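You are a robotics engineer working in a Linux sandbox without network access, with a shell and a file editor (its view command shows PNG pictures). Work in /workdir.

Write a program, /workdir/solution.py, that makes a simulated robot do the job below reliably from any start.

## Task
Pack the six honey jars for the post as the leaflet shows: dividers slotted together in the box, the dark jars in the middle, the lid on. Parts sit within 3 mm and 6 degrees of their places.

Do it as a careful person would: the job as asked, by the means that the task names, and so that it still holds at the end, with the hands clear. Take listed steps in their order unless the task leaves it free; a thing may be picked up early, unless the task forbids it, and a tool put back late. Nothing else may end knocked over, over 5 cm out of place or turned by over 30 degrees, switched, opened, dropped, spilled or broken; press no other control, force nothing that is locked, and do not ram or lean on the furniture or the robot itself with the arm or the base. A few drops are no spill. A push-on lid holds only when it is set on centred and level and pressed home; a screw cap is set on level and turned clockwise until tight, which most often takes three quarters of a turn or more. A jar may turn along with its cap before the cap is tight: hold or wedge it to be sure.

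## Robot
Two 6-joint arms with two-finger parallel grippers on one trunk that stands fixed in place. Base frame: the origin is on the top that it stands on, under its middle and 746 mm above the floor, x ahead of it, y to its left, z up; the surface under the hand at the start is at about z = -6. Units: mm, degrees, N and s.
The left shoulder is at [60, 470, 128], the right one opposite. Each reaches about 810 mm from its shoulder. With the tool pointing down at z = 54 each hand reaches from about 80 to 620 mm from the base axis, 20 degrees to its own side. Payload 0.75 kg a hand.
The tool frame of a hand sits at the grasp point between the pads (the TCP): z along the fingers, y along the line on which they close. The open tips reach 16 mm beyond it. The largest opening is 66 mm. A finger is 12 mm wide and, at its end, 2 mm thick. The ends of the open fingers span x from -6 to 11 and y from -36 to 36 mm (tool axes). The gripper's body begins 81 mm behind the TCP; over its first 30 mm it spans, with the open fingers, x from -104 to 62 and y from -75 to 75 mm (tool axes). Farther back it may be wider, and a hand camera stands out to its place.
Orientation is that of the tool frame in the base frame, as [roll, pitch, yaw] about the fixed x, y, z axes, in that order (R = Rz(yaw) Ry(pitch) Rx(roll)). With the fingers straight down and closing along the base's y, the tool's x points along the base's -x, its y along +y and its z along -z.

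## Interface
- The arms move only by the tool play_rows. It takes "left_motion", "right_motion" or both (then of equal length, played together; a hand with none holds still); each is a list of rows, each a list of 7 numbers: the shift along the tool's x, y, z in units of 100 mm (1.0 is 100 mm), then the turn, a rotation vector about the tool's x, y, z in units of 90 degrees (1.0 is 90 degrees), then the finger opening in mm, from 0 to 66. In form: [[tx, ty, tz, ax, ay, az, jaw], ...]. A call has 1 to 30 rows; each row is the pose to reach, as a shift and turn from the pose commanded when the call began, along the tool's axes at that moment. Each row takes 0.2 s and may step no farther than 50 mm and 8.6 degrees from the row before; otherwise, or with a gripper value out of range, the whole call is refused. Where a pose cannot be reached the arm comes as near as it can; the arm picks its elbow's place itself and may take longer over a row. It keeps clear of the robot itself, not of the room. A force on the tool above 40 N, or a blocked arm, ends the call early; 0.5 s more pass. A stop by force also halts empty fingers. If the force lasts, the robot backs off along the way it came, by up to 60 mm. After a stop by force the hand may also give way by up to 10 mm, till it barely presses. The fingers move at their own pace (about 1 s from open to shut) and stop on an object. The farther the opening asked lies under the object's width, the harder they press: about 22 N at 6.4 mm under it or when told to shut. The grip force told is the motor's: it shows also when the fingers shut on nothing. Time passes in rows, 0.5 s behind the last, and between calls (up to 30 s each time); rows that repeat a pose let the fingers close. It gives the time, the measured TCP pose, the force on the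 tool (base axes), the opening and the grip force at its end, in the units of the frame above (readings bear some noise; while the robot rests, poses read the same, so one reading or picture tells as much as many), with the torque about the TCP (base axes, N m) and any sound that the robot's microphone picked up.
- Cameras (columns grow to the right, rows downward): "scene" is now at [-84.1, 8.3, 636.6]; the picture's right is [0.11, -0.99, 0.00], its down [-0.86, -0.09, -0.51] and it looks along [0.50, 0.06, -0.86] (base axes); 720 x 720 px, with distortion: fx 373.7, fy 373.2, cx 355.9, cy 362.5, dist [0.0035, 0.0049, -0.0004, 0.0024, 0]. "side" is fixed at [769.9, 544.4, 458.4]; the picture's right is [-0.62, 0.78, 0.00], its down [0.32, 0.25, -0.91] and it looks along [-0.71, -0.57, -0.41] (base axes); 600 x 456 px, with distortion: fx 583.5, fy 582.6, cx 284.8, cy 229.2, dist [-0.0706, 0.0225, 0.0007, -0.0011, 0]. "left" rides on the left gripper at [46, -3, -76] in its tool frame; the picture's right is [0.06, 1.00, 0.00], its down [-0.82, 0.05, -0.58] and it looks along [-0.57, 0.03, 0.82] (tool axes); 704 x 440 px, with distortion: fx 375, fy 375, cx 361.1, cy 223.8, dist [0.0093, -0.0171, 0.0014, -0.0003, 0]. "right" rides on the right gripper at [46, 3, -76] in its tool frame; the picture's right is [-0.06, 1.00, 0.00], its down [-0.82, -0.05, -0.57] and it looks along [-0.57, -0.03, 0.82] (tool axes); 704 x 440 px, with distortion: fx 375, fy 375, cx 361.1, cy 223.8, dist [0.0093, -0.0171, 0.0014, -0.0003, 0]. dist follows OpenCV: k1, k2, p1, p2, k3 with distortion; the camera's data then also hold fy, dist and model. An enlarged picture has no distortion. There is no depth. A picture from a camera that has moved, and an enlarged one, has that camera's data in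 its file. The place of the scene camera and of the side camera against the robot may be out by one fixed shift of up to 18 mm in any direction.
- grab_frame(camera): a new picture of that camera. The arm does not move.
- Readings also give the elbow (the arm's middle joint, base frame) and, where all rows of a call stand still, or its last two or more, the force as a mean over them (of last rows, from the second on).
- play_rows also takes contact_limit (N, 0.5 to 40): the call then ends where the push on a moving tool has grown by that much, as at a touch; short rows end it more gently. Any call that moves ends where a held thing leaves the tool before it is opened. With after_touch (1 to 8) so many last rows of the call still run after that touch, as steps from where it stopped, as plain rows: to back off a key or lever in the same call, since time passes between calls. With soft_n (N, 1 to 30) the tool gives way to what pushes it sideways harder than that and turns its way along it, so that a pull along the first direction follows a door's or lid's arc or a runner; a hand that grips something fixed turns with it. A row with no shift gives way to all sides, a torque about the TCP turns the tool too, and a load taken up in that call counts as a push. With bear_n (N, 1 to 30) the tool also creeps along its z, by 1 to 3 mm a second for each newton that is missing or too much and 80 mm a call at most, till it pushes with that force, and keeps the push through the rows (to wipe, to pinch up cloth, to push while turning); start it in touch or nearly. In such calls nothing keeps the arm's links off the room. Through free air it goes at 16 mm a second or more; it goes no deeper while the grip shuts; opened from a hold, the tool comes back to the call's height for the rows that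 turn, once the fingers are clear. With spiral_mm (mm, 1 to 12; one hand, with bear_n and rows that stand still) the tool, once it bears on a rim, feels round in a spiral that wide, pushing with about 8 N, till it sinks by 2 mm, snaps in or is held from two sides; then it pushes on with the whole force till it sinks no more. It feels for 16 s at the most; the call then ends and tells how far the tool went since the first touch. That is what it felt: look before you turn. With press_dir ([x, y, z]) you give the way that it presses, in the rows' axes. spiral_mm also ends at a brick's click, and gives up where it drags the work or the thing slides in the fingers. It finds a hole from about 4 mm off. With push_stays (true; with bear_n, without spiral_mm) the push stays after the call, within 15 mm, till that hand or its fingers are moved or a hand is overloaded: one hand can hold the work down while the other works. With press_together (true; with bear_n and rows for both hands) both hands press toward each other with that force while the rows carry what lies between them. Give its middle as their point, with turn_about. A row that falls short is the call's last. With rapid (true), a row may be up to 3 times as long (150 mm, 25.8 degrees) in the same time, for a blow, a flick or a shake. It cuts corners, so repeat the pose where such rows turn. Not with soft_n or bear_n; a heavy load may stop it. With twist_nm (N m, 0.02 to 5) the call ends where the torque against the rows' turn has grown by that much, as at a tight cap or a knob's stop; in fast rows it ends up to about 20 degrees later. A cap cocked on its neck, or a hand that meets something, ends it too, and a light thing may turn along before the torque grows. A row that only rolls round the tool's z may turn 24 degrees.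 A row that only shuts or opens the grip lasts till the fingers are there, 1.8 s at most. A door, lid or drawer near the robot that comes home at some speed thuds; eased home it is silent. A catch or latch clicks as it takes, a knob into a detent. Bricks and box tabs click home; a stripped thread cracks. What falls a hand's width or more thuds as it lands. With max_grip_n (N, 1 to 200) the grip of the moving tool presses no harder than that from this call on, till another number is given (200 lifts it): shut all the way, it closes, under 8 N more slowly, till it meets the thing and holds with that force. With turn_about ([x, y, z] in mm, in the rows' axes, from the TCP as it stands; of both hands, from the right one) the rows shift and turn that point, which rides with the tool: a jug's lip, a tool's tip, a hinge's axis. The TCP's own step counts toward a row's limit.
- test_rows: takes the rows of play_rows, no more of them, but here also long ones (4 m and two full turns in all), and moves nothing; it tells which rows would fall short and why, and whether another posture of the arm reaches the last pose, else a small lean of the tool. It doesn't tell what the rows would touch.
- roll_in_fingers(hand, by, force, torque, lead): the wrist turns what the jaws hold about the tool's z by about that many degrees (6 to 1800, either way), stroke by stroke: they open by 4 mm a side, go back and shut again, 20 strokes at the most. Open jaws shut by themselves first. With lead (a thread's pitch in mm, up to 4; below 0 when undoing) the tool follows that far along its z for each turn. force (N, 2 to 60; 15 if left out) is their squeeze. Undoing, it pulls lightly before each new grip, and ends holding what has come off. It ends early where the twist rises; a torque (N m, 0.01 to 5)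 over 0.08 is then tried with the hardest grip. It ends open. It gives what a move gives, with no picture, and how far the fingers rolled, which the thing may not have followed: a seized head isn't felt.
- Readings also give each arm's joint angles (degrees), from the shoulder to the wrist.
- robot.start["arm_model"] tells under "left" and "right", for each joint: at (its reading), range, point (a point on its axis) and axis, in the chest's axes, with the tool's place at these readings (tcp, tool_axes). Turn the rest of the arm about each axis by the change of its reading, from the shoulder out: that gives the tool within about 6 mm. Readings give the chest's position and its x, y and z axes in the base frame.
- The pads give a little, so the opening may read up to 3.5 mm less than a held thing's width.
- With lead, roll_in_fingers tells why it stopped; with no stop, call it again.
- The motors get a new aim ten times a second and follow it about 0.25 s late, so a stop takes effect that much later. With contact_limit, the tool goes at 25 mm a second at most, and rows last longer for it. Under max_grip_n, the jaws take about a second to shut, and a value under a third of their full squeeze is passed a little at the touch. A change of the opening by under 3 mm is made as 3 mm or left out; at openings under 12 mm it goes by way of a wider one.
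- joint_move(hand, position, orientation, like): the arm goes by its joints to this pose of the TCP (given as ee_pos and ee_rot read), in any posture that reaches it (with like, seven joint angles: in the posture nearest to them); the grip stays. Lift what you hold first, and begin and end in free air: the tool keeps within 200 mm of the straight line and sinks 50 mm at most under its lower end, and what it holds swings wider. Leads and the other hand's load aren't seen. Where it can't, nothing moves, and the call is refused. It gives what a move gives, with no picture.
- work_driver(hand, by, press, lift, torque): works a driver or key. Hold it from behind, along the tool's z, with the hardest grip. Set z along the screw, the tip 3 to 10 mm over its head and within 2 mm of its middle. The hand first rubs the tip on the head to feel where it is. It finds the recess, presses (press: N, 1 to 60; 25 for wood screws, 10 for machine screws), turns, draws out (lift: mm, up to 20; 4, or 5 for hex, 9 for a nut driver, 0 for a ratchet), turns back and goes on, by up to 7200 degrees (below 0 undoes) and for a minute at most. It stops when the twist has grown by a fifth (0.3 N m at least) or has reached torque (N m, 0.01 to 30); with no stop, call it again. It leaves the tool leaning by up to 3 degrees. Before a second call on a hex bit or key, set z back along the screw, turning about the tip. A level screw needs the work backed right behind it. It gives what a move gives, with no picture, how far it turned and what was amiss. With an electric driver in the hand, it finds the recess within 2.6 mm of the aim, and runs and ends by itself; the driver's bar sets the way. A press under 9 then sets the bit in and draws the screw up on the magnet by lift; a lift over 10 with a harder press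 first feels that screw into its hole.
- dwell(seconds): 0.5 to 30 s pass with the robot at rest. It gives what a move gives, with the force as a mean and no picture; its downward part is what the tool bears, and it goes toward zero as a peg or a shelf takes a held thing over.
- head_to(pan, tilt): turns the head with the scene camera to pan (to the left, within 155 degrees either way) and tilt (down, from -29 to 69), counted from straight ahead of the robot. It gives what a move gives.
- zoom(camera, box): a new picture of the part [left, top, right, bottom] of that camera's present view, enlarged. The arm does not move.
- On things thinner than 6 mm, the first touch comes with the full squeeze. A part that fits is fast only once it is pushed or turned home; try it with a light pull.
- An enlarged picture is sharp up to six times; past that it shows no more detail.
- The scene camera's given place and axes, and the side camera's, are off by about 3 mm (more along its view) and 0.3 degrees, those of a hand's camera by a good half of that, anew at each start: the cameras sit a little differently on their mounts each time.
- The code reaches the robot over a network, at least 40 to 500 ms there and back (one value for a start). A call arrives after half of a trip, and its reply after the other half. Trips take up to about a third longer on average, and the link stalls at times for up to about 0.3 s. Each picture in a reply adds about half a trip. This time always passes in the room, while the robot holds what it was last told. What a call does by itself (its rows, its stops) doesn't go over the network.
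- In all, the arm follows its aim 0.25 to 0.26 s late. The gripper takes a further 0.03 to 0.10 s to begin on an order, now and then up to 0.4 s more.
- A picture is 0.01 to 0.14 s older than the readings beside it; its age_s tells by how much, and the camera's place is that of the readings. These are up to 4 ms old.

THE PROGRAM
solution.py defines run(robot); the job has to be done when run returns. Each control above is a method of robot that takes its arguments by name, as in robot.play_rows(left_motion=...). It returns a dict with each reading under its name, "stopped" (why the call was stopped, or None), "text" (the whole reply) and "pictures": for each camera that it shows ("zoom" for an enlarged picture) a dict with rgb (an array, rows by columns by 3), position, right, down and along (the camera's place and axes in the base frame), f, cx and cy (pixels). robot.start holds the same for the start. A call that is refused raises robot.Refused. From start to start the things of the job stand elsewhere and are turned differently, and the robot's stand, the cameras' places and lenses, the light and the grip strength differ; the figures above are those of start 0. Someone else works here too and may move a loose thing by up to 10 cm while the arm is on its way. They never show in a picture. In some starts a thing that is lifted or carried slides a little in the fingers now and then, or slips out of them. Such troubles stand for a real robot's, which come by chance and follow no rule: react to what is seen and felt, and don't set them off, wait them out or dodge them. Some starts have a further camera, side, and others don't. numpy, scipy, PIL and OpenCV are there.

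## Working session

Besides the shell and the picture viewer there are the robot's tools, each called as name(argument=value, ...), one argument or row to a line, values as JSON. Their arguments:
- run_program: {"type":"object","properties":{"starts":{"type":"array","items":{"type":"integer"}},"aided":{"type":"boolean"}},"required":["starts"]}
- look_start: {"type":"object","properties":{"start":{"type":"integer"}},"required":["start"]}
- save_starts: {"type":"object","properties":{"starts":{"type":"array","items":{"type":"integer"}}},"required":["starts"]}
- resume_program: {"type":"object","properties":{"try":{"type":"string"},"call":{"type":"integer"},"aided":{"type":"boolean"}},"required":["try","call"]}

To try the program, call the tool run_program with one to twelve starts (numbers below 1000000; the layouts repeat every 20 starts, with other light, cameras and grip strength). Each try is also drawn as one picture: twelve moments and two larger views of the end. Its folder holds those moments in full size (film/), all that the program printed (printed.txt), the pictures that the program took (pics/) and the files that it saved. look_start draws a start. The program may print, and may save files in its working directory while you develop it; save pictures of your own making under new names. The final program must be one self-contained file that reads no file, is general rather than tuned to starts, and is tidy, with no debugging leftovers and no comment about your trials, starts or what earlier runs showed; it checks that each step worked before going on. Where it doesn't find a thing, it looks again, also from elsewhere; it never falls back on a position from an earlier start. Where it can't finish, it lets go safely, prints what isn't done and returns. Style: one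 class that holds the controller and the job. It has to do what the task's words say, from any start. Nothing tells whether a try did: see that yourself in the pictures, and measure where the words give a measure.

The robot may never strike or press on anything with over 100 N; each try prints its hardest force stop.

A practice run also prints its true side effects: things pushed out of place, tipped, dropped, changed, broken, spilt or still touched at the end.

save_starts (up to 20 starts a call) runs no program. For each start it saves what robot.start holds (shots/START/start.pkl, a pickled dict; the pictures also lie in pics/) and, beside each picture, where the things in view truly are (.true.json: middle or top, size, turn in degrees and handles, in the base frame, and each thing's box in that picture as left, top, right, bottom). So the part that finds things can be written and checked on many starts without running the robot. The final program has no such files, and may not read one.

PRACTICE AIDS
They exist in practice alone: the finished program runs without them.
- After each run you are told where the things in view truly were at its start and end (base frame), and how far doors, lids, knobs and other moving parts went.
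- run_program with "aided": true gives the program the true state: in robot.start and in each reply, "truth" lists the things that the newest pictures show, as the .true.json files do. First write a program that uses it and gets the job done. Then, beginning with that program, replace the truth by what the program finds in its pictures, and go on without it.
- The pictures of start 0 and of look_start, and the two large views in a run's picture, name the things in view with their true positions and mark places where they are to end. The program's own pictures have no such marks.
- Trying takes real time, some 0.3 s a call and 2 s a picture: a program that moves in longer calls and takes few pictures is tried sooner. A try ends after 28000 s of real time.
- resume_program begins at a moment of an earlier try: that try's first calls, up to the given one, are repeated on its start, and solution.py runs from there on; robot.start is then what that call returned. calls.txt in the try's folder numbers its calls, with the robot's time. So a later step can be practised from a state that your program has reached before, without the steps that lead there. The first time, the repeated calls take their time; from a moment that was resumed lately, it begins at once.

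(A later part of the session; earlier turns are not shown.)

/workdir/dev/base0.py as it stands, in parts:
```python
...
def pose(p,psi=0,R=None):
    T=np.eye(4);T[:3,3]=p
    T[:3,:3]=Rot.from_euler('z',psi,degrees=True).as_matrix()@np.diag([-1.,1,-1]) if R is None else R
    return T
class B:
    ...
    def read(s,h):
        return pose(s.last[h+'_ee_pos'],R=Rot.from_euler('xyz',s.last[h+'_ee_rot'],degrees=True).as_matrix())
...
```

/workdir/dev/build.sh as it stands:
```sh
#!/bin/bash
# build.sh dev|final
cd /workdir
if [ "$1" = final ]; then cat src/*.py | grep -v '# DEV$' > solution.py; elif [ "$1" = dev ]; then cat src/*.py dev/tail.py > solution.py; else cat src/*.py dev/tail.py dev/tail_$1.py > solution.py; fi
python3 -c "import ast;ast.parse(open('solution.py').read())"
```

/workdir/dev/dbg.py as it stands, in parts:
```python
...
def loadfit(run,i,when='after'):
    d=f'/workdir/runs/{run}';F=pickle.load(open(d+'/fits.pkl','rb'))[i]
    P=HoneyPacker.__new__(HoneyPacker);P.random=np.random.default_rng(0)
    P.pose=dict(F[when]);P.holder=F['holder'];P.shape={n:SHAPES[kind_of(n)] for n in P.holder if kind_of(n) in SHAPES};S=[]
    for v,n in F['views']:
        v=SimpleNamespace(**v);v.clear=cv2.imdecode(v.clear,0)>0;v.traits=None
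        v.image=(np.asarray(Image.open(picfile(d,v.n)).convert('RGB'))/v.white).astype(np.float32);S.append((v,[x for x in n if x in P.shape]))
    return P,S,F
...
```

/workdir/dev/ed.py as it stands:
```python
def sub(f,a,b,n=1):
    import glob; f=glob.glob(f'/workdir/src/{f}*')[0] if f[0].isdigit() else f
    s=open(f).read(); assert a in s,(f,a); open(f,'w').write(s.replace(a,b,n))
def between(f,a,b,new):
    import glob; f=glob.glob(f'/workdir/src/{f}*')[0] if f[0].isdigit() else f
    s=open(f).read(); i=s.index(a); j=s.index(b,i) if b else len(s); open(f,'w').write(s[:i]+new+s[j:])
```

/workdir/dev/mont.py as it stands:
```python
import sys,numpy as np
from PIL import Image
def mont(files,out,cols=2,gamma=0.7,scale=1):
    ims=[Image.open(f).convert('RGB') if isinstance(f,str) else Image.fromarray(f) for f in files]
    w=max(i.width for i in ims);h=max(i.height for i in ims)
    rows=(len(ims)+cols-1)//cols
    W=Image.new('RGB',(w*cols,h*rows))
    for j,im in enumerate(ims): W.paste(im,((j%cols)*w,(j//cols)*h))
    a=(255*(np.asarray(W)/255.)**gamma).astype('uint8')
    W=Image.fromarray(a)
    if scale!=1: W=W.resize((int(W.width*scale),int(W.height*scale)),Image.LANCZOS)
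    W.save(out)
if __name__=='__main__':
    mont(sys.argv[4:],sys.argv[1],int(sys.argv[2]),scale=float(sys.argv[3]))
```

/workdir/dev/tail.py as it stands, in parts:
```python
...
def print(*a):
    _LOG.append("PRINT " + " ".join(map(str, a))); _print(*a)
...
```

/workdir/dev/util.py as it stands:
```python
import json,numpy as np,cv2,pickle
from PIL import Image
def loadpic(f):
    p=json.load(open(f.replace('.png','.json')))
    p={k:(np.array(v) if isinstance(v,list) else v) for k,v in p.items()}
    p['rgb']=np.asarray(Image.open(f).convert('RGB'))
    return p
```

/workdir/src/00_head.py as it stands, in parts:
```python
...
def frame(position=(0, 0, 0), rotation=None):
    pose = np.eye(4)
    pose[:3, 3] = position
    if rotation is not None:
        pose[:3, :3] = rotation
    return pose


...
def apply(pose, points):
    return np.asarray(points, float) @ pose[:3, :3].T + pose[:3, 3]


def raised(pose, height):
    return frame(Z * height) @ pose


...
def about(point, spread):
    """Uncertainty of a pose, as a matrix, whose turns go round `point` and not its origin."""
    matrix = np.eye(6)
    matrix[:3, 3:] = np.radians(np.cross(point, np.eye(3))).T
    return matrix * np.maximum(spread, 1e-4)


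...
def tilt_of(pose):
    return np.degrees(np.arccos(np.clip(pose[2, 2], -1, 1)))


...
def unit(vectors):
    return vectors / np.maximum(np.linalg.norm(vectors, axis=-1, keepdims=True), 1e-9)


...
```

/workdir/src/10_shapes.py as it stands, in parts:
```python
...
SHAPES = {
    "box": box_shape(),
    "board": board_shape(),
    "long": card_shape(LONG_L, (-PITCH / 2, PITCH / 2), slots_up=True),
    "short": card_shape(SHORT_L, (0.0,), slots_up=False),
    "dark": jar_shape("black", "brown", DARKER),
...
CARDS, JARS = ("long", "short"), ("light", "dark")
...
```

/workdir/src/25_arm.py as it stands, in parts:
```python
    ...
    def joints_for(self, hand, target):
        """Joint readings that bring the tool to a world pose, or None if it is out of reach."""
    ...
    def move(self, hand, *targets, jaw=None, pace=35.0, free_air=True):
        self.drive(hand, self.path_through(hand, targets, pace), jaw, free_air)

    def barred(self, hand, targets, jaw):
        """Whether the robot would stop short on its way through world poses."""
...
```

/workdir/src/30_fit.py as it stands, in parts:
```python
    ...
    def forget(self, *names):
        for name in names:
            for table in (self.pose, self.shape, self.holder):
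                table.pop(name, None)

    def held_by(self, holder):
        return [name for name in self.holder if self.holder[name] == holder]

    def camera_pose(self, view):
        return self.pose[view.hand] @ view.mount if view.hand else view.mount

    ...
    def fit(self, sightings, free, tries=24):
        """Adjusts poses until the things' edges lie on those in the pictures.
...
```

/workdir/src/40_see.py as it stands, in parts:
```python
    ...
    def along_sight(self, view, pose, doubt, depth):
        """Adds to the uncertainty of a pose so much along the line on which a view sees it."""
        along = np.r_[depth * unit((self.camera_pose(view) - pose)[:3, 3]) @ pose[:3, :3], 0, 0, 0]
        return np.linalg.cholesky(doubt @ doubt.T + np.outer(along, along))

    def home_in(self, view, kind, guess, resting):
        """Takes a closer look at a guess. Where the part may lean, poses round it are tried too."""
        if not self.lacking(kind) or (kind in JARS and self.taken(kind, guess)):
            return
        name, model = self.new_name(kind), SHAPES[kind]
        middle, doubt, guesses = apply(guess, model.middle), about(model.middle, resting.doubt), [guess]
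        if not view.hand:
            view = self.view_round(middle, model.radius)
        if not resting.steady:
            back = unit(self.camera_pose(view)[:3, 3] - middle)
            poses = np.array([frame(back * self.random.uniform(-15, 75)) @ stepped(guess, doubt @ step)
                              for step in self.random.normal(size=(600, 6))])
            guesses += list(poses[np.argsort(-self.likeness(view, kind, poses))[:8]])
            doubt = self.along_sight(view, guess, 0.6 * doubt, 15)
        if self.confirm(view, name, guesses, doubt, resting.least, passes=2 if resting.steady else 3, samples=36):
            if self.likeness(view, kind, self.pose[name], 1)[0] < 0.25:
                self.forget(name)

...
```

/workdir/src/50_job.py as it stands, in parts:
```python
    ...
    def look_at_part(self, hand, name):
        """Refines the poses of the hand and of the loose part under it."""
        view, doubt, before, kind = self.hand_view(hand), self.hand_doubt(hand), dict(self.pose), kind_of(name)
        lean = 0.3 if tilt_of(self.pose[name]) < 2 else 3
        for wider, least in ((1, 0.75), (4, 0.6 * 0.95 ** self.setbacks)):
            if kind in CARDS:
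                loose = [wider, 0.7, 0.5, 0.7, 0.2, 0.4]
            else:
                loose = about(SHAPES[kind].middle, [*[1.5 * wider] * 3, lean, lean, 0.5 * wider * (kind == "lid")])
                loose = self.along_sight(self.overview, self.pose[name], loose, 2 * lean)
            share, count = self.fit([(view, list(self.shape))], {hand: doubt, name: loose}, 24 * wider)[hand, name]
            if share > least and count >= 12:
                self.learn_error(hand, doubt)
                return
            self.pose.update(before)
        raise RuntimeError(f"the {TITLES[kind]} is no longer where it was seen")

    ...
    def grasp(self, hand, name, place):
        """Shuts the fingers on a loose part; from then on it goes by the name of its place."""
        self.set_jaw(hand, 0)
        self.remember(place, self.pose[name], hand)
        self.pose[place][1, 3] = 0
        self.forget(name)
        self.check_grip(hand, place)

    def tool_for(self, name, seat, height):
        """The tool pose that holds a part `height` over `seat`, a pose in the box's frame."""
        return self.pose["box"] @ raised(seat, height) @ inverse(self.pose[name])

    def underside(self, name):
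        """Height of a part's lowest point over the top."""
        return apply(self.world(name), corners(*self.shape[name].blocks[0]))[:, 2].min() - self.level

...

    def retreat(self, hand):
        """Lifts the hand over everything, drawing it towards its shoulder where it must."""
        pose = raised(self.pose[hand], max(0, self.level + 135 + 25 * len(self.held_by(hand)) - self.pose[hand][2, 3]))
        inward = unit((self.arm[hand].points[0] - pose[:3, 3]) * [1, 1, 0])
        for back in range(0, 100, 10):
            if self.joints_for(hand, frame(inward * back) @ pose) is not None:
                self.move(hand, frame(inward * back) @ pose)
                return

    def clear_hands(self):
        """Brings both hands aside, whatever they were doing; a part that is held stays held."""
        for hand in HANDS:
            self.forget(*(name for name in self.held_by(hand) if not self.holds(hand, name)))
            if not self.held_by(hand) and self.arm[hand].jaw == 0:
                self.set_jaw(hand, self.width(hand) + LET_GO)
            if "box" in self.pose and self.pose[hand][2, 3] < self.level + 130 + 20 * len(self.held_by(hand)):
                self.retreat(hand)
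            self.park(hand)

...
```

```bash
cd /workdir && cat src/30_fit.py; sed -n '150,261p' src/10_shapes.py; cat dev/dbg.py
```

```text
    # ------------------------------------------------------------ fitting shapes to pictures

    def world(self, name):
        """World pose of a thing; one in a hand or in the box is stored relative to that."""
        holder = self.holder.get(name)
        return self.pose[holder] @ self.pose[name] if holder else self.pose[name]

    def remember(self, name, pose, holder=None, model=None):
        self.pose[name] = inverse(self.pose[holder]) @ pose if holder else pose
        self.shape[name], self.holder[name] = model or SHAPES[kind_of(name)], holder

    def forget(self, *names):
        for name in names:
            for table in (self.pose, self.shape, self.holder):
                table.pop(name, None)

    def held_by(self, holder):
        return [name for name in self.holder if self.holder[name] == holder]

    def camera_pose(self, view):
        return self.pose[view.hand] @ view.mount if view.hand else view.mount

    def project(self, view, points):
        local = apply(inverse(self.camera_pose(view)), points)
        depth = np.maximum(local[..., 2], 1.0)
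        x, y = local[..., 0] / depth, local[..., 1] / depth
        k1, k2, p1, p2, k3 = view.dist
        r2 = np.minimum(x * x + y * y, 2.5)
        radial = 1 + r2 * (k1 + r2 * (k2 + r2 * k3))
        cross = np.clip(x * y, -2, 2)
        bent = np.stack([x * radial + 2 * p1 * cross + p2 * (r2 + 2 * np.minimum(x * x, 2.5)),
                         y * radial + 2 * p2 * cross + p1 * (r2 + 2 * np.minimum(y * y, 2.5))], -1)
        return bent * view.focal + view.centre

    def facing_edges(self, name, eye):
        """Edge samples of a thing that face `eye`: point, half length, inward way, contrast."""
        pose, model = self.world(name), self.shape[name]
        eye = apply(inverse(pose), eye)
        point, half, face, other, crease, outline = (model.edges[:, i:i + 3] for i in range(0, 18, 3))
        radius = model.edges[:, 18:]
        sight = unit(eye - point)
        first, second = dot(face, sight) > 0.03, dot(other, sight) > 0.03
        both = (first & second)[:, None]
        across = unit(np.cross(sight, half))
        across *= np.sign(dot(across, face + other))[:, None]
        point = point + radius * (np.where(both, unit(face + other), across) - face - other)
        overlap = dot(face, other)[:, None]
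        inward = np.where(both, unit(overlap * face - other), -across)
        lit = np.sign((face - other) @ pose[2, :3] + 0.2)[:, None]
        contrast = np.where(both, crease * lit, outline)
        keep = (first | second) & ~np.isnan(contrast[:, 0])
        rows = [np.hstack([point, half, inward, contrast])[keep]]
        away = np.hypot(eye[0], eye[1])
        for size, height in model.flanks:
            if away > 1.5 * size:
                for side in (1, -1):
                    angle = np.arctan2(eye[1], eye[0]) + side * np.arccos(size / away)
                    out = np.array([np.cos(angle), np.sin(angle), 0])
                    rows.append(np.r_[out * size + Z * height, Z * 1.5, -out, UNLIKE][None])
        rows, rotation = np.vstack(rows), pose[:3, :3].T
        return apply(pose, rows[:, :3]), rows[:, 3:6] @ rotation, rows[:, 6:9] @ rotation, rows[:, 9:]

    def in_sight(self, view, points):
        """Which points lie in the picture and are not hidden by a known thing or a hand."""
        eye = self.camera_pose(view)[:3, 3]
        pixels = np.round(self.project(view, points)).astype(int)
        size = np.array(view.clear.shape[::-1])
        inside = np.clip(pixels, 0, size - 1)
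        seen = np.all((pixels > 3) & (pixels < size - 4), 1) & view.clear[inside[:, 1], inside[:, 0]]
        for name, model in self.shape.items():
            back = inverse(self.world(name))
            origin, ends = apply(back, eye), apply(back, points)
            for low, high in model.blocks:
                seen &= ~hits_block(origin, ends, low + 0.8, high - 0.8)
        return seen

    def measure(self, view, name, free, spread):
        """Looks across each visible edge sample for colour steps of the right kind.

        Returns, per sample, the offsets (pixels) and weights of the best steps, and how
        the sample moves with the free poses, whose uncertainty `spread` sets the search.
        """
        samples = self.facing_edges(name, self.camera_pose(view)[:3, 3])
        seen = self.in_sight(view, samples[0])
        if not seen.any():
            return None
        point, half, inward, contrast = (a[seen] for a in samples)
        pixel = self.project(view, point)
        along = self.project(view, point + half) - pixel
        normal = unit(along[:, ::-1] * [1, -1])
        slope = np.stack([dot(self.project(view, point + 0.1 * a) - pixel, normal) / 0.1 for a in (X, Y, Z)], 1)
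        outward = np.where(dot(slope, inward) > 0, -1.0, 1.0)[:, None]
        normal, slope = normal * outward, slope * outward

        columns = []
        for moved in free:
            sign = (moved in (name, self.holder.get(name))) - (moved == view.hand)
            pose = self.world(moved)
            local, lever = slope @ pose[:3, :3], apply(inverse(pose), point)
            columns.append(sign * np.hstack([local, np.radians(np.cross(lever, local))]))
        jacobian = np.hstack(columns)
        doubt = np.linalg.norm(jacobian @ spread, axis=1)
        limit = np.minimum(2.5 * doubt + 4, 90)

        offsets = np.arange(-int(limit.max()) - 4, int(limit.max()) + 5)
        grid = (pixel[:, None, None] + offsets[None, :, None, None] * normal[:, None, None]
                + np.linspace(-0.9, 0.9, 9)[None, None, :, None] * along[:, None, None]).astype(np.float32)
        strip = cv2.remap(view.image, grid.reshape(len(pixel), -1, 2), None, cv2.INTER_LINEAR,
                          borderMode=cv2.BORDER_REPLICATE).reshape(len(pixel), len(offsets), 9, 3).mean(2)
        clear = cv2.remap(view.clear.astype(np.uint8), grid[:, :, 4].copy(), None, cv2.INTER_NEAREST)
        gradient = gaussian_filter1d(strip, 1.0, axis=1, order=1)
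        grey = gradient.mean(2, keepdims=True)
        strength = np.sqrt(grey[..., 0] ** 2 + 2 * dot(gradient - grey, gradient - grey))
        before, after = np.roll(strength, 1, 1), np.roll(strength, -1, 1)
        logs = np.log(gaussian_filter1d(strip, 0.8, axis=1) + 0.04)
        step = np.roll(logs, 2, 1) - np.roll(logs, -2, 1)
        grey = step.mean(2, keepdims=True)
        any_step = np.sqrt(grey[..., 0] ** 2 + 2 * dot(step - grey, step - grey)) / 0.18
        weight = np.where(contrast.any(1)[:, None], dot(step, contrast[:, None]), any_step)
        weight = np.tanh(np.maximum(1.5 * weight - 0.3, 0))
        weight *= (strength > before) & (strength >= after) & (np.abs(offsets) <= limit[:, None]) & (clear > 0)
        place = offsets + 0.5 * (after - before) / np.maximum(2 * strength - before - after, 1e-6)
        best = np.argsort(-weight, axis=1)[:, :6]
        weight = np.take_along_axis(weight, best, 1)
        place = np.where(weight > 0, np.take_along_axis(place, best, 1), 0)
        return SimpleNamespace(name=name, view=view, pixel=pixel, normal=normal, jacobian=jacobian,
                               doubt=doubt, place=place, weight=weight)

    def fit(self, sightings, free, tries=24):
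        """Adjusts poses until the things' edges lie on those in the pictures.

        `sightings` lists (view, names); `free` maps a name to the uncertainty of its pose
        (three shifts and three turns along its own axes, or a matrix). Returns for each (camera,
        name) the share of the visible edge samples that found their edge, and their number.
        """
        prior = block_diag(*(spread if np.ndim(spread) == 2 else about(0 * X, spread) for spread in free.values()))
        first = {name: self.pose[name].copy() for name in free}
        quality = {(view.hand or "scene", name): (0.0, 0) for view, names in sightings for name in names}
        for scale, count in ((1.0, tries), (0.2, max(1, tries // 4)), (0.03, 1)):
            found = [self.measure(view, name, free, prior * scale) for view, names in sightings for name in names]
            found = [f for f in found if f]
            if not found:
                return quality
            jacobian, doubt, place, weight = (np.concatenate([getattr(f, key) for f in found])
                                              for key in ("jacobian", "doubt", "place", "weight"))
            jacobian = jacobian @ prior
            so_far = np.linalg.solve(prior, np.hstack([step_between(first[name], self.pose[name]) for name in free]))
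            steps = self.random.normal(size=(count, len(prior))) * scale
            steps[0] = 0
            for blur in (0.3, 0.3, 0.2, 0.15, 0.1, 0.07, 0.04, 0.02, 0.01, 0, 0, 0):
                variance = (0.7 ** 2 + (blur * doubt) ** 2)[:, None]
                miss = place - (steps @ jacobian.T)[..., None]
                match = weight * np.exp(-miss ** 2 / variance / 2)
                total = match.sum(2)
                share = 0.3 * match / (total[..., None] + 0.15) / variance
                normal = (jacobian.T * share.sum(2)[:, None]) @ jacobian + np.eye(len(prior))
                pull = dot(share, miss) @ jacobian - (so_far + steps)
                steps = steps + np.linalg.solve(normal, pull[..., None])[..., 0]
            best = np.argmax(0.3 * np.log(total + 0.15).sum(1) - dot(so_far + steps, so_far + steps) / 2)
            for name, step in zip(free, (prior @ steps[best]).reshape(-1, 6)):
                self.pose[name] = stepped(self.pose[name], step)
        covariance = prior @ np.linalg.inv(normal[best]) @ prior.T
        self.covariance = {name: covariance[6 * i:6 * i + 6, 6 * i:6 * i + 6] for i, name in enumerate(free)}
        hits = np.any((weight > 0.25) & (np.abs(miss[best]) < 1.3), 1)
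        for f, hit in zip(found, np.split(hits, np.cumsum([len(f.pixel) for f in found])[:-1])):
            quality[f.view.hand or "scene", f.name] = (hit.mean(), int(hit.sum()))
        return quality



def fingers_shape(opening, eye):
    """The outline of both fingers as the hand's own camera, at `eye`, sees it."""
    rows = []
    for mirror in (np.array([1, 1, 1]), np.array([1, -1, 1])):
        for start, end, out in FINGER_OUTLINE:
            start, end = (start + Y * opening / 2) * mirror, (end + Y * opening / 2) * mirror
            across = unit(np.cross(eye - start, end - start))
            towards = unit(np.cross(end - start, across))
            across = across * np.sign(across @ (out * mirror))
            rows += edge(start, end, unit(across + towards), unit(across - towards), None, DARKER / 2, spacing=3)
    return shape(rows)


SHAPES = {
    "box": box_shape(),
    "board": board_shape(),
    "long": card_shape(LONG_L, (-PITCH / 2, PITCH / 2), slots_up=True),
    "short": card_shape(SHORT_L, (0.0,), slots_up=False),
    "dark": jar_shape("black", "brown", DARKER),
    "light": jar_shape("gold", "amber", WARMER),
    "lid": lid_shape(),
}
CARDS, JARS = ("long", "short"), ("light", "dark")
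TITLES = {"box": "box", "long": "long divider", "short": "short divider", "dark": "dark jar", "light": "light jar",
          "lid": "lid"}


def spun(pose, step, span=360):
    return [upright(0 * X, yaw) @ pose for yaw in range(0, span, step)]


def rest(poses, doubt, least, steady=True):
    """A way in which a part may rest on the top: in which `poses` to look for it, how far off
    such a guess may be, and which share of its edges must show. Unless `steady`, it may also
    lean on or lie on top of other things."""
    return SimpleNamespace(poses=np.array(poses), doubt=np.array(doubt, float), least=least, steady=steady)


def jar_tipped(angle, height):
    return frame(Z * height, turn(-Y * angle)) @ frame(-Z * JAR_H / 2)


ON_BOARD, ON_SIDE = frame(Z * BOARD_T), jar_tipped(90, JAR_R)
JAR_RESTS = (rest([ON_BOARD], [4, 4, 4, 0.2, 0.2, 0], 0.72),
             rest([jar_tipped(0, 37), *spun(jar_tipped(25, 42), 60), *spun(jar_tipped(55, 40), 40),
                   *spun(jar_tipped(90, 27), 24)], [4, 4, 4, 15, 15, 0], 0.72, steady=False))
RESTS = {
    "box": (rest(spun(frame(), 10, 180), [7, 7, 9, 0.3, 0.3, 5], 0.5),),
    "board": (rest(spun(frame(), 6, 180), [8, 8, 1, 0.2, 0.2, 4], 0.45),),
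    "dark": JAR_RESTS,
    "light": JAR_RESTS,
    "lid": (rest(spun(ON_BOARD, 10, 180), [7, 7, 7, 1, 1, 5], 0.8),
            rest(spun(ON_BOARD, 10, 180), [7, 7, 7, 12, 10, 8], 0.65, steady=False)),
}

# Where each part belongs, in the box's frame and in the leaflet's order.
PLACES = {
    "long divider": upright([0, 0, FLOOR]),
    "short divider 1": upright([-PITCH / 2, 0, FLOOR], 90),
    "short divider 2": upright([PITCH / 2, 0, FLOOR], 90),
    "dark jar 1": upright([0, PITCH / 2, FLOOR]),
    "dark jar 2": upright([0, -PITCH / 2, FLOOR]),
    "light jar 1": upright([PITCH, PITCH / 2, FLOOR]),
    "light jar 2": upright([PITCH, -PITCH / 2, FLOOR]),
    "light jar 3": upright([-PITCH, PITCH / 2, FLOOR]),
    "light jar 4": upright([-PITCH, -PITCH / 2, FLOOR]),
    "lid on top": upright([0, 0, FLOOR + JAR_H + WALL - LID_H]),
}


def grips(size, height, leans, offsets=(0,), rolls=(0,), cost=0):
    """Ways to hold a part where it is `size` wide: tool poses in its frame."""
    return [SimpleNamespace(size=size, cost=cost + abs(x) / 4 + (x > 0), pose=fingers_down([x, 0, height])
                            @ frame(rotation=turn(Y * lean) @ turn(Z * roll)) @ frame(-PAD))
            for lean, x, roll in itertools.product(leans, offsets, rolls)]


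# How each kind is handled: its grips, how much wider the fingers may approach, the openings that show
# it is held, the height over its seat at which it is clear of all that is in the box by then, how well
# it has to be lined up to go in, its play there, and how far off its height may seem once it is seated.
LEANS = (0, -10, 10, -20, 20, -30, 30)
CARD_HANDLING = dict(gaps=(11,), widths=(0.6, 6), clearance=52, tolerance=(0.7, 0.25, 2.0, 0.8, 0.6, 0.2),
                     play=(0.5, 0.5, 0.1, 0.5, 0.05, 0.3), seated=2.5)
JAR_HANDLING = SimpleNamespace(grips=grips(2 * CAP_R, JAR_H - 6, (0, -10, -20, -30)), gaps=(20, 9), widths=(33, 49),
                               clearance=80, tolerance=(0.6, 0.6, 2.0, 0.8, 0.8, 4.0),
                               play=(0.7, 0.7, 0.2, 0.1, 0.1, 0), seated=6)
HANDLING = {
    "long": SimpleNamespace(grips=grips(CARD_T, CARD_H - 9, LEANS), **CARD_HANDLING),
    "short": SimpleNamespace(grips=grips(CARD_T, CARD_H - 9, LEANS, (-18, 18, -26, 26)), **CARD_HANDLING),
    "dark": JAR_HANDLING,
    "light": JAR_HANDLING,
    "lid": SimpleNamespace(grips=grips(FIN_T, FIN_TOP - 12, LEANS), gaps=(18,), widths=(1.5, 9), clearance=60,
                           tolerance=(0.6, 0.6, 2.0, 0.6, 0.6, 0.4), play=(1, 1, 0.5, 0.2, 0.2, 1), seated=2.5),
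}

# For a jar that has fallen over: further grips, and where the fingers start to push it by so much along its axis.
SIDE_GRIPS = (grips(2 * CAP_R, JAR_H - 6, (65, 55, 45, 90, -45, -55, -70))
              + grips(2 * JAR_R, 30, (90, 55, 115, -65, -90, -115), cost=10))
PUSHES = {70: grips(0, -20, (-90, -115), (-15,), (0, -70, 70)),
          -70: grips(0, JAR_H + 20, (90, 65), (15,), (0, -70, 70))}


def kind_of(name):
    return name.split()[0]


def symmetries(name):
    return spun(frame(), 15 if kind_of(name) in JARS else 180)


import sys,glob,pickle,numpy as np,cv2
sys.path.insert(0,'/workdir/dev')
from util import *
from mont import mont
np.set_printoptions(precision=2,suppress=True,linewidth=200)
exec(compile(''.join(open(f).read() for f in sorted(glob.glob('/workdir/src/*.py'))),'sol','exec'))
def overlay(P,view,names,k=1,crop=None):
    im=np.clip(view.image*110,0,255).astype(np.uint8)
    im=cv2.resize(im,None,fx=k,fy=k,interpolation=cv2.INTER_CUBIC)
    cl=cv2.resize(view.clear.astype(np.uint8),im.shape[1::-1],interpolation=cv2.INTER_NEAREST)
    im[cl==0,2]=np.minimum(im[cl==0,2].astype(int)+25,255)
    for n in names:
        m=P.measure(view,n,{n:0},np.zeros((6,6)))
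        if not m: continue
        for px,nr,pl,w in zip(m.pixel,m.normal,m.place,m.weight):
            hit=np.any((w>.25)&(abs(pl)<1.3))
            t=np.array([nr[1],-nr[0]])*2.5
            f=lambda p:tuple(int(x) for x in np.round(((p+.5)*k-.5)*16))
            cv2.line(im,f(px-t),f(px+t),(0,255,255) if hit else (255,0,0),1,cv2.LINE_AA,4)
    if crop is not None: im=im[int(crop[1]*k):int(crop[3]*k),int(crop[0]*k):int(crop[2]*k)]
    return im
def readpose(r,h): return frame(r[h+'_ee_pos'],Rotation.from_euler('xyz',r[h+'_ee_rot'],degrees=True).as_matrix())
def mkview(p,hand=None,r=None):
    im=p['rgb'].astype(np.float32)
    b=cv2.blur(im,(5,5))[::4,::4].reshape(-1,3); g=b.mean(1)
    ok=(np.ptp(b,axis=1)<0.22*g)&(g>50)
    grey=np.median(b[ok],0) if ok.sum()>100 else np.full(3,100.)
    R=np.array([p['right'],p['down'],p['along']]).T;u,_,vt=np.linalg.svd(R)
    M=frame(p['position'],u@vt)
    if hand: M=inverse(readpose(r,hand))@M
    im=(im/grey).astype(np.float32)
    clear=np.ones(im.shape[:2],bool)
    if hand:
        b=cv2.blur(im,(5,5));d=(b.max(2)<.45)&(np.ptp(b,axis=2)<.08);d[:130]=0
        clear=cv2.dilate(d.astype(np.uint8),np.ones((11,11)))==0
    return SimpleNamespace(image=im,hand=hand,mount=M,focal=np.array([p['f'],p.get('fy',p['f'])]),centre=np.array([p['cx'],p['cy']]),dist=np.array(p.get('dist',np.zeros(5)),float),clear=clear)
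def rectify(P,view,T,xr,yr,res=8):
    xs=np.arange(xr[0],xr[1],1/res);ys=np.arange(yr[1],yr[0],-1/res)
    G=np.stack([*np.meshgrid(xs,ys),np.zeros((len(ys),len(xs)))],-1)
    uv=P.project(view,apply(T,G)).astype(np.float32)
    im=np.clip(cv2.remap(view.image,uv,None,cv2.INTER_CUBIC)*130,0,255).astype(np.uint8)
    for x in range(int(np.ceil(xr[0]/10))*10,int(xr[1]),10):
        im[::6,int((x-xr[0])*res)]=255;cv2.putText(im,str(x),(int((x-xr[0])*res)+2,12),0,.4,(255,255,0))
    for y in range(int(np.ceil((yr[0]+.1)/10))*10,int(yr[1]),10):
        im[int((yr[1]-y)*res),::6]=255;cv2.putText(im,str(y),(2,int((yr[1]-y)*res)-2),0,.4,(255,255,0))
    return im
def fq(q): return ' '.join(f'{k[0][0]}:{k[1]}={v[0]:.2f}/{v[1]}' for k,v in q.items())
def fp(T): return f"{T[:3,3]} yaw {yaw_of(T):.2f} tilt {np.degrees(T[:2,2])}"
HoneyPacker.log=lambda s,*a:None
def picfile(d,n):
    calls=[int(l.split()[0]) for l in open(d+'/calls.txt') if l.split()[-1] in('zoom','grab_frame')]
    fs=sorted(glob.glob(d+'/pics/*.png'),key=lambda f:int(f.split('/')[-1].split('_')[0]))
    return fs[len(fs)-len(calls)+calls.index(n)]
def loadfit(run,i,when='after'):
    d=f'/workdir/runs/{run}';F=pickle.load(open(d+'/fits.pkl','rb'))[i]
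    P=HoneyPacker.__new__(HoneyPacker);P.random=np.random.default_rng(0)
    P.pose=dict(F[when]);P.holder=F['holder'];P.shape={n:SHAPES[kind_of(n)] for n in P.holder if kind_of(n) in SHAPES};S=[]
    for v,n in F['views']:
        v=SimpleNamespace(**v);v.clear=cv2.imdecode(v.clear,0)>0;v.traits=None
        v.image=(np.asarray(Image.open(picfile(d,v.n)).convert('RGB'))/v.white).astype(np.float32);S.append((v,[x for x in n if x in P.shape]))
    return P,S,F
if __name__=='__main__':
    ims=[]
    for i in sys.argv[3:]:
        P,S,F=loadfit(sys.argv[1],int(i));ims+=[overlay(P,v,n) for v,n in S]
    ims.sort(key=lambda i:-i.shape[0]);n=min(len(ims),2 if len(ims) in(2,4) else 3)
    rows=[np.hstack([np.pad(i,((0,ims[k].shape[0]-i.shape[0]),(0,720-i.shape[1]),(0,0))) for i in ims[k:k+n]]) for k in range(0,len(ims),n)]
    mont([np.vstack([np.pad(r,((0,0),(0,720*n-r.shape[1]),(0,0))) for r in rows])],'/workdir/pics/m1.png',1,.75,float(sys.argv[2]))
```

```bash
cd /workdir && python3 dev/dbg.py 035_start70 0.8 195 197 232 266 2>&1 | tail -3
```

```text
(no output)
```

View /workdir/pics/m1.png

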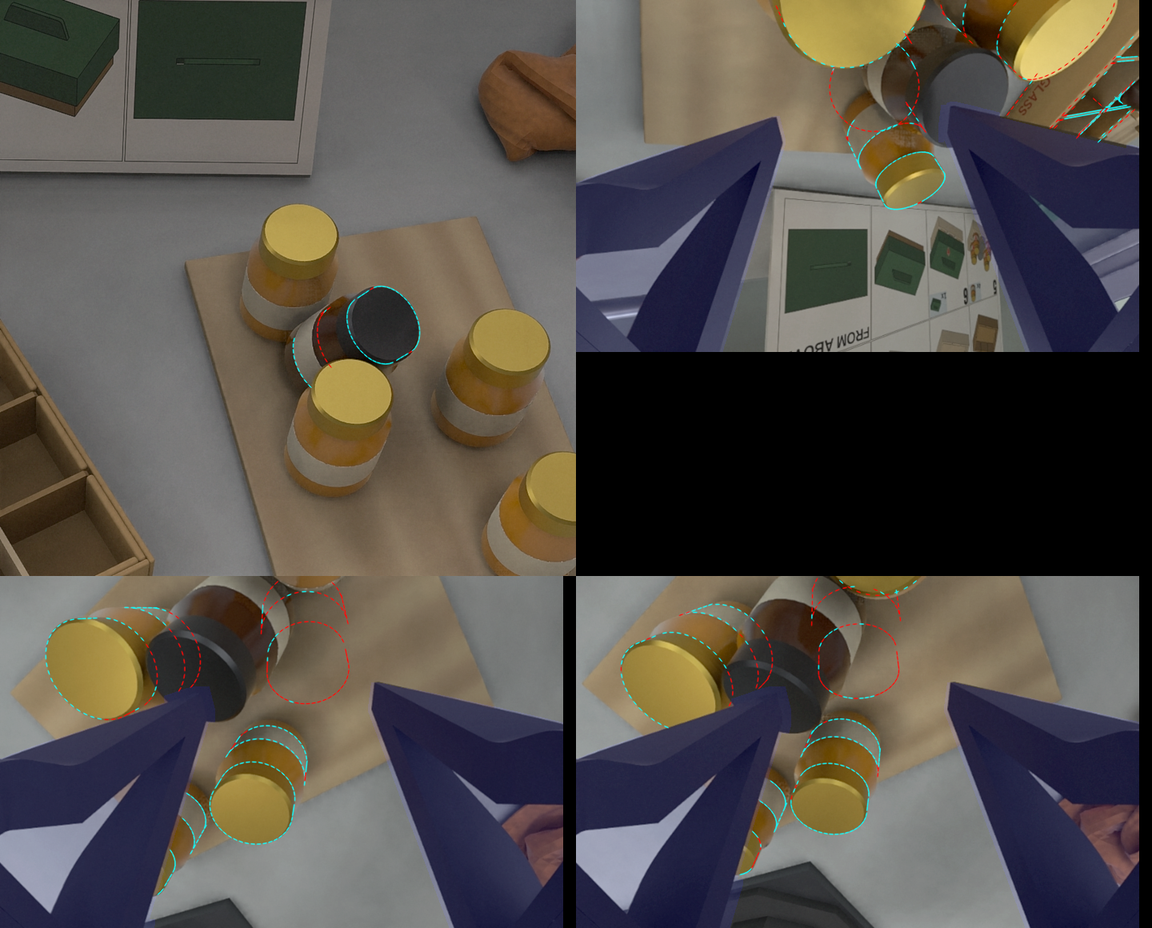

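```bash
cd /workdir && grep -n "dalo" runs/035_start70/log.txt | sed -n '8,50p' | cut -c1-150; cat > dev/t40.py <<'E'
exec(open('/workdir/dev/dbg.py').read().split("if __name__")[0])
run='035_start70'
P0,S0,F0=loadfit(run,195)
print('model',apply(P0.pose['dark loose 0'],Z*33),tilt_of(P0.pose['dark loose 0']),'box',P0.pose['box'][:3,3],[apply(P0.pose[f'light loose {i}'],Z*33) for i in range(4)])
for i in (196,231,265):
  for depth in (6,24,40):
    out=[]
    for seed in range(4):
        P,S,F=loadfit(run,i,'before');P.random=np.random.default_rng(seed);name='dark loose 0'
        loose=about(SHAPES['dark'].middle,[6,6,6,3,3,0]);loose=P.along_sight(S0[0][0],P.pose[name],loose,depth)
        q=P.fit(S,{'right':F['free']['right'],name:loose},96)['right',name]
        out.append(f"{q[0]:.2f} {apply(P.pose[name],Z*33).round()}")
    print(i,depth,out)
E
python3 dev/t40.py
```

```text
178:[63 80] fit#54 s:dalo1=0.99/93 dark loose 1[-0. 0. 0.1 -0. -0. -0. ]
179:[63 80] fit#55 s:dalo1=0.99/93 dark loose 1[-0. 0. 0.1 -0. -0. -0. ]
258:[97 129] fit#82 s:dalo0=0.98/92 dark loose 0[-0. 0. 0.1 -0. -0. 0. ]
259:[97 129] fit#83 s:dalo0=0.97/91 dark loose 0[-0. 0. 0. -0. -0. 0.]
260:[97 129] fit#84 s:dalo1=1.00/94 dark loose 1[-0. 0. 0.1 -0. -0. 0. ]
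261:[97 129] fit#85 s:dalo1=1.00/94 dark loose 1[-0. 0. 0.1 -0. -0. 0. ]
349:[133 180] fit#113 s:dalo0=0.98/92 dark loose 0[ 0.1 -0. -0.1 -0. -0. 0. ]
350:[133 180] fit#114 s:dalo0=0.98/92 dark loose 0[ 0. -0. -0. -0. -0. 0.]
351:[133 180] fit#115 s:dalo1=1.00/94 dark loose 1[-0. 0. 0. -0. -0. 0.]
352:[133 180] fit#116 s:dalo1=1.00/94 dark loose 1[-0. 0. 0. -0. -0. -0.]
360:[137 192] fit#119 r:lilo0=0.93/50 r:dalo0=0.95/69 right[-5.9 -2.3 1.5 0.1 0. 0.3] dark loose 0[ 0.6 -1.7 -0.7 0. -0.2 0. ]
363:[139 194] fit#120 r:lilo0=0.84/27 r:dalo0=0.92/72 right[ 0.6 -0.1 0.2 -0.1 -0. -0.1] dark loose 0[ 0.2 -0.1 -0.6 -0.1 0. -0. ]
403:[154 214] fit#138 s:dalo0=0.99/93 dark loose 0[-0. 0. 0.1 -0. -0. -0. ]
404:[154 214] fit#139 s:dalo0=0.99/93 dark loose 0[-0. 0. 0.1 -0. -0. 0. ]
413:[155 214] fit#140 s:dalo1=0.03/1 dark loose 1[-2.8 -0.2 -0.2 0. -0. -0. ]
414:[155 214] fit#141 s:dalo1=0.08/7 dark loose 1[-2.7 3.6 -0.9 0. 0. 0. ]
415:[155 214] fit#142 s:dalo1=0.09/4 dark loose 1[-0.7 2.6 -0.1 -0. -0. 0. ]
416:[155 214] fit#143 s:dalo1=0.02/2 dark loose 1[ 0.4 -2.2 0.2 -0. 0. -0. ]
417:[155 214] fit#144 s:dalo1=0.10/6 dark loose 1[-1.1 0.7 -1.4 -0. -0. -0. ]
418:[155 214] fit#145 s:dalo1=0.15/6 dark loose 1[-0.2 2.7 0.5 -0. -0. 0. ]
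419:[155 214] fit#146 s:dalo1=0.19/16 dark loose 1[-1.3 -0.3 -0.4 -0. 0. 0. ]
428:[155 214] fit#147 s:dalo1=0.44/33 dark loose 1[-12.4 2.2 3.8 8.1 11.7 -0. ]
429:[155 214] fit#148 s:dalo1=0.62/47 dark loose 1[-8.5 -8.7 -0.9 -9.9 9.8 -0.1]
430:[155 214] fit#149 s:dalo1=0.77/55 dark loose 1[-15.1 -10.1 -10.8 0.7 4.1 -0. ]
431:[155 214] fit#150 s:dalo1=0.32/26 dark loose 1[ -4.1 -6.3 5.4 -11.1 2.4 -0.2]
432:[155 214] fit#151 s:dalo1=0.41/33 dark loose 1[-9.3 -8.6 -3.9 -8.4 9.1 0. ]
433:[155 214] fit#152 s:dalo1=0.72/50 dark loose 1[-28.9 -14. -12.3 1.4 10.4 -0. ]
434:[155 214] fit#153 s:dalo1=0.72/50 dark loose 1[-18.4 -11.9 -9.7 1.7 5.9 -0. ]
435:[155 214] fit#154 s:dalo1=0.78/53 dark loose 1[-3.5 -0.8 -2.1 1. 1.5 0. ]
436:[155 214] fit#155 s:dalo1=0.76/52 dark loose 1[-0.2 0.6 0.1 0.5 0.3 0. ]
437:[155 214] fit#156 s:dalo1=0.64/49 dark loose 1[-30.4 -27.5 -0.8 -11.3 17.5 0.2]
438:[155 214] fit#157 s:dalo1=0.78/53 dark loose 1[-4.4 -0.5 -2. 1.3 2.3 -0. ]
439:[155 214] fit#158 s:dalo1=0.78/53 dark loose 1[ 0.1 -0. 0.1 -0.1 -0.1 0. ]
440:[155 214] fit#159 s:dalo1=0.59/45 dark loose 1[-3. -1.5 1.1 -4. 6.7 -0. ]
441:[155 214] fit#160 s:dalo1=0.72/52 dark loose 1[-17.7 -13.2 -12.7 0.1 4.5 -0. ]
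442:[155 214] fit#161 s:dalo1=0.79/54 dark loose 1[-2.3 -4.2 -3.5 -0.9 -0.5 -0. ]
443:[155 214] fit#162 s:dalo1=0.59/42 dark loose 1[-27.5 -20.5 -8.8 -7.7 5.1 -0.1]
444:[155 214] fit#163 s:dalo1=0.81/56 dark loose 1[-7.4 -4.1 -2.5 -3.5 4.7 -0. ]
445:[155 214] fit#164 s:dalo1=0.77/54 dark loose 1[ 0.1 0.6 0.3 0.3 0.2 -0. ]
446:[155 214] fit#165 s:dalo1=0.45/33 dark loose 1[-9.6 -5.2 4.3 -2.6 12.5 -0. ]
447:[155 214] fit#166 s:dalo1=0.49/36 dark loose 1[-6.6 -6.2 -2.7 -1.9 1.6 0. ]
448:[155 214] fit#167 s:dalo1=0.78/57 dark loose 1[-26.1 -25.8 -8.9 -11.8 11.5 -0. ]
449:[155 214] fit#168 s:dalo1=0.49/37 dark loose 1[-20.1 -10.8 -1.5 -2.6 12.1 -0.1]
model [ 329.99 -198.27    8.33] 30.010211337998555 box [249.01   8.78  -5.09] [array([ 360.94, -166.6 ,   33.78]), array([ 288.34, -258.37,   34.71]), array([ 264.14, -177.05,   34.5 ]), array([ 206.23, -267.89,   35.05])]
196 6 ['0.38 [ 326. -201.   16.]', '0.38 [ 326. -201.   16.]', '0.29 [ 328. -199.   14.]', '0.36 [ 325. -201.   17.]']
196 24 ['0.30 [ 340. -205.  -13.]', '0.30 [ 340. -205.  -13.]', '0.30 [ 340. -205.  -13.]', '0.43 [ 324. -194.   18.]']
196 40 ['0.55 [ 306. -198.   37.]', '0.30 [ 340. -205.  -13.]', '0.30 [ 340. -205.  -13.]', '0.53 [ 313. -190.   31.]']
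231 6 ['0.19 [ 330. -198.   17.]', '0.12 [ 340. -204.    0.]', '0.13 [ 341. -205.    8.]', '0.16 [ 338. -204.    5.]']
231 24 ['0.24 [ 314. -187.   30.]', '0.12 [ 340. -204.    3.]', '0.28 [ 315. -186.   32.]', '0.32 [ 315. -186.   32.]']
231 40 ['0.40 [ 306. -183.   41.]', '0.31 [ 315. -186.   32.]', '0.45 [ 306. -184.   44.]', '0.39 [ 306. -185.   42.]']
265 6 ['0.27 [ 326. -198.    8.]', '0.25 [ 333. -197.    8.]', '0.21 [ 333. -197.    8.]', '0.29 [ 329. -198.    9.]']
265 24 ['0.34 [ 311. -192.   36.]', '0.22 [ 337. -205.   -0.]', '0.40 [ 312. -192.   44.]', '0.39 [ 310. -192.   37.]']
265 40 ['0.43 [ 311. -192.   38.]', '0.41 [ 310. -192.   37.]', '0.36 [ 312. -192.   44.]', '0.39 [ 312. -192.   43.]']
```

```bash
cd /workdir && cat > dev/t40.py <<'E'
exec(open('/workdir/dev/dbg.py').read().split("if __name__")[0])
run='035_start70'
P0,S0,F0=loadfit(run,195)
print(SHAPES['dark'].blocks,SHAPES['lid'].blocks)
for i in (196,231,265):
  for lean in (3,7.5):
    out=[]
    for seed in range(4):
        P,S,F=loadfit(run,i,'before');P.random=np.random.default_rng(seed);name='dark loose 0';P.level=P.pose['box'][2,3]
        back=unit((P.camera_pose(S0[0][0])-P.pose[name])[:3,3])
        P.pose[name]=frame(back*max(0,-P.underside(name))/back[2])@P.pose[name]
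        loose=about(SHAPES['dark'].middle,[6,6,6,lean,lean,0]);loose=P.along_sight(S0[0][0],P.pose[name],loose,2*lean)
        q=P.fit(S,{'right':F['free']['right'],name:loose},96)['right',name]
        out.append(f"{q[0]:.2f} {apply(P.pose[name],Z*33).round()} {tilt_of(P.pose[name]):.0f}")
    print(i,lean,out)
E
python3 dev/t40.py
```

```text
[(array([-21.16,  -8.74,   0.  ]), array([21.16,  8.74, 44.  ])), (array([-16.21, -16.21,   0.  ]), array([16.21, 16.21, 44.  ])), (array([ -8.74, -21.16,   0.  ]), array([ 8.74, 21.16, 44.  ])), (array([-17.66,  -7.3 ,   0.  ]), array([17.66,  7.3 , 66.  ])), (array([-13.54, -13.54,   0.  ]), array([13.54, 13.54, 66.  ])), (array([ -7.3 , -17.66,   0.  ]), array([ 7.3 , 17.66, 66.  ]))] [(array([-88.5, -62.5,   0. ]), array([88.5, 62.5, 49. ])), (array([-45.,  -3.,  49.]), array([45.,  3., 77.]))]
196 3 ['0.58 [ 312. -192.   34.] 32', '0.43 [ 312. -193.   36.] 29', '0.56 [ 311. -193.   36.] 33', '0.48 [ 313. -190.   31.] 30']
196 7.5 ['0.96 [ 310. -191.   41.] 23', '0.67 [ 310. -195.   40.] 38', '0.96 [ 310. -191.   40.] 23', '0.48 [ 308. -186.   43.] 32']
231 3 ['0.32 [ 312. -193.   39.] 30', '0.27 [ 314. -191.   37.] 30', '0.31 [ 303. -185.   45.] 33', '0.29 [ 312. -191.   34.] 28']
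231 7.5 ['0.96 [ 310. -190.   40.] 23', '0.96 [ 310. -190.   40.] 23', '0.96 [ 310. -190.   40.] 23', '0.96 [ 310. -190.   40.] 23']
265 3 ['0.36 [ 306. -189.   33.] 30', '0.34 [ 307. -189.   37.] 30', '0.36 [ 310. -187.   48.] 30', '0.35 [ 304. -188.   37.] 26']
265 7.5 ['0.95 [ 310. -190.   40.] 23', '0.96 [ 310. -190.   40.] 23', '0.96 [ 310. -190.   40.] 23', '0.96 [ 310. -190.   40.] 23']
```

```bash
cd /workdir && cat > /tmp/e.py <<'E'
exec(open('/workdir/dev/ed.py').read())
sub('50','''        lean = 0.3 if tilt_of(self.pose[name]) < 2 else 3
        for wider, least in ((1, 0.75), (4, 0.6 * 0.95 ** self.setbacks)):
            if kind in CARDS:
                loose = [wider, 0.7, 0.5, 0.7, 0.2, 0.4]
            else:
''','''        for wider, least in ((1, 0.75), (4, 0.6 * 0.95 ** self.setbacks)):
            if kind in CARDS:
                loose = [wider, 0.7, 0.5, 0.7, 0.2, 0.4]
            else:
                lean = 0.3 if tilt_of(self.pose[name]) < 2 else 1.5 + 1.5 * wider
''')
sub('40','''        if not resting.steady:
            back = unit(self.camera_pose(view)[:3, 3] - middle)
''','''        back = unit(self.camera_pose(view)[:3, 3] - middle)
        if not resting.steady:
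''')
sub('40','''                self.forget(name)

    def loose(''','''                self.forget(name)
            elif not resting.steady:
                # Its distance shows poorly, but it cannot lie deeper than the top.
                self.pose[name] = frame(back * max(0, -self.underside(name)) / back[2]) @ self.pose[name]

    def loose(''')
between('50','    def retreat(self, hand):','    def clear_hands(self):','''    def retreat(self, hand):
        """Lifts the hand over everything; where it must, it slants towards its shoulder or away from the trunk."""
        arm, height = self.arm[hand], self.level + 135 + 25 * len(self.held_by(hand))
        above = raised(self.pose[hand], max(0, height - self.pose[hand][2, 3]))
        ways = unit(np.array([arm.points[0] - above[:3, 3], above[:3, 3]]) * [1, 1, 0])
        for slant, way in itertools.product((0, 10, 20, 30, 45, 60, 90, 130, 180), ways):
            target = frame(way * slant) @ above
            if self.joints_for(hand, target) is not None:
                if not (self.setbacks and self.barred(hand, [target], arm.jaw)):
                    return self.move(hand, target)

''')
E
python3 /tmp/e.py; grep -n "def retreat" -A16 src/50_job.py; dev/build.sh dev; grep -n "" runs/035_start70/calls.txt | sed -n '140,150p;198,204p'
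```

```text
278:    def retreat(self, hand):
279-        """Lifts the hand over everything; where it must, it slants towards its shoulder or away from the trunk."""
280-        arm, height = self.arm[hand], self.level + 135 + 25 * len(self.held_by(hand))
281-        above = raised(self.pose[hand], max(0, height - self.pose[hand][2, 3]))
282-        ways = unit(np.array([arm.points[0] - above[:3, 3], above[:3, 3]]) * [1, 1, 0])
283-        for slant, way in itertools.product((0, 10, 20, 30, 45, 60, 90, 130, 180), ways):
284-            target = frame(way * slant) @ above
285-            if self.joints_for(hand, target) is not None:
286-                if not (self.setbacks and self.barred(hand, [target], arm.jaw)):
287-                    return self.move(hand, target)
288-
289-    def clear_hands(self):
290-        """Brings both hands aside, whatever they were doing; a part that is held stays held."""
291-        for hand in HANDS:
292-            self.forget(*(name for name in self.held_by(hand) if not self.holds(hand, name)))
293-            if not self.held_by(hand) and self.arm[hand].jaw == 0:
294-                self.set_jaw(hand, self.width(hand) + LET_GO)
140:140 196.6 s play_rows
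141:141 198.7 s play_rows
142:142 200.7 s play_rows
143:143 203.2 s play_rows
144:144 205.0 s play_rows
145:145 207.3 s play_rows
146:146 208.3 s joint_move
147:147 210.2 s play_rows
148:148 212.8 s play_rows
149:149 213.8 s joint_move
150:150 214.0 s grab_frame
198:198 287.2 s play_rows
199:199 287.5 s grab_frame
200:200 288.6 s zoom
201:201 289.1 s zoom
202:202 289.6 s zoom
203:203 290.0 s zoom
204:204 294.0 s play_rows
```

```bash
cd /workdir && cat > /tmp/e.py <<'E'
exec(open('/workdir/dev/ed.py').read())
between('50','        for slant, way in itertools.product((0, 10','    def clear_hands(self):','''        targets = [above] + [frame(way * slant) @ above for slant in (10, 25, 45, 80, 140) for way in ways]
        targets = [target for target in targets if self.joints_for(hand, target) is not None]
        free = (target for target in targets if not (self.setbacks and self.barred(hand, [target], arm.jaw)))
        if targets:
            self.move(hand, next(free, targets[0]))

''')
E
python3 /tmp/e.py; grep -n "def retreat" -A13 src/50_job.py; dev/build.sh dev
```

```text
278:    def retreat(self, hand):
279-        """Lifts the hand over everything; where it must, it slants towards its shoulder or away from the trunk."""
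280-        arm, height = self.arm[hand], self.level + 135 + 25 * len(self.held_by(hand))
281-        above = raised(self.pose[hand], max(0, height - self.pose[hand][2, 3]))
282-        ways = unit(np.array([arm.points[0] - above[:3, 3], above[:3, 3]]) * [1, 1, 0])
283-        targets = [above] + [frame(way * slant) @ above for slant in (10, 25, 45, 80, 140) for way in ways]
284-        targets = [target for target in targets if self.joints_for(hand, target) is not None]
285-        free = (target for target in targets if not (self.setbacks and self.barred(hand, [target], arm.jaw)))
286-        if targets:
287-            self.move(hand, next(free, targets[0]))
288-
289-    def clear_hands(self):
290-        """Brings both hands aside, whatever they were doing; a part that is held stays held."""
291-        for hand in HANDS:
```

resume_program(
  try="035_start65",
  call=1130,
  aided=true,
)

```text
start 65: the program ran to its end; ended at 1076 s after 381 calls; force stops 0; side effects: none; picture: runs/036_start65/film.png
truly, at the start (base frame, mm): honey gift box middle [212.0, 14.0, 13.0], turned 113.0 degrees; long card divider middle [205.0, 248.0, 19.0], turned -83.0 degrees; short card divider middle [106.0, 236.0, 19.0], turned -83.0 degrees; short card divider middle [155.0, 242.0, 19.0], turned -83.0 degrees; green box lid middle [292.0, 258.0, 39.0], turned -83.0 degrees; light honey jar middle [216.0, -193.0, 34.0], turned 95.0 degrees; light honey jar middle [141.0, -281.0, 34.0], turned 95.0 degrees; light honey jar middle [298.0, -186.0, 34.0], turned 95.0 degrees; light honey jar middle [223.0, -274.0, 34.0], turned 95.0 degrees; dark honey jar middle [151.0, -192.0, 34.0], turned 107.0 degrees; dark honey jar middle [305.0,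 -268.0, 34.0], turned 95.0 degrees; honey pack leaflet middle [490.0, 39.0, 126.0], turned -89.0 degrees; jar board middle [219.0, -233.0, -3.0], turned -85.0 degrees; small orange t-shirt middle [467.0, -405.0, 27.0], its own corners (two of the hem, then the upper outer ends) [[474.0, -361.0, -6.0], [494.0, -411.0, -5.0], [478.0, -520.0, -6.0], [409.0, -366.0, -6.0]], the middle of its top edge [467.0, -434.0, 49.0], 18% lying open; divider board middle [210.0, 249.0, 3.0], turned -83.0 degrees
truly, at the end (base frame, mm): honey gift box middle [212.0, 16.0, 13.0], turned 113.0 degrees; long card divider middle [212.0, 16.0, 15.0], turned -67.0 degrees; short card divider middle [202.0, 40.0, 15.0], turned 23.0 degrees; short card divider middle [222.0, -8.0, 15.0], turned 23.0 degrees; green box lid middle [213.0, 15.0, 55.0], turned -67.0 degrees; light honey jar middle [216.0, 73.0, 30.0], turned 102.0 degrees; light honey jar middle [209.0, -42.0, 30.0], turned -94.0 degrees; light honey jar middle [168.0, 53.0, 30.0], turned 136.0 degrees; light honey jar middle [258.0, -21.0, 30.0], turned -176.0 degrees; dark honey jar middle [235.0, 26.0, 30.0], turned 99.0 degrees; dark honey jar middle [188.0, 6.0, 30.0], turned 121.0 degrees; divider board middle [210.0, 249.0, 3.0], turned -83.0 degrees; jar board middle [220.0, -233.0, -3.0], turned -85.0 degrees; small orange t-shirt middle [467.0, -405.0, 27.0], its own corners (two of the hem, then the upper outer ends) [[474.0, -361.0, -6.0], [494.0, -411.0, -5.0], [478.0, -520.0, -6.0], [409.0, -366.0, -6.0]], the middle of its top edge [467.0, -434.0, 49.0], 18% lying open; honey pack leaflet middle [490.0, 39.0, 126.0], turned -89.0 degrees
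Setback: the right hand falls short
Setback: stopped in row 9 (right hand): the held thing left the tool; the commanded pose is now the measured one
Setback: stopped in row 6 (right hand): the held thing left the tool; the commanded pose is now the measured one
The jars are packed and the lid is on.
real 287 cpu 38
```

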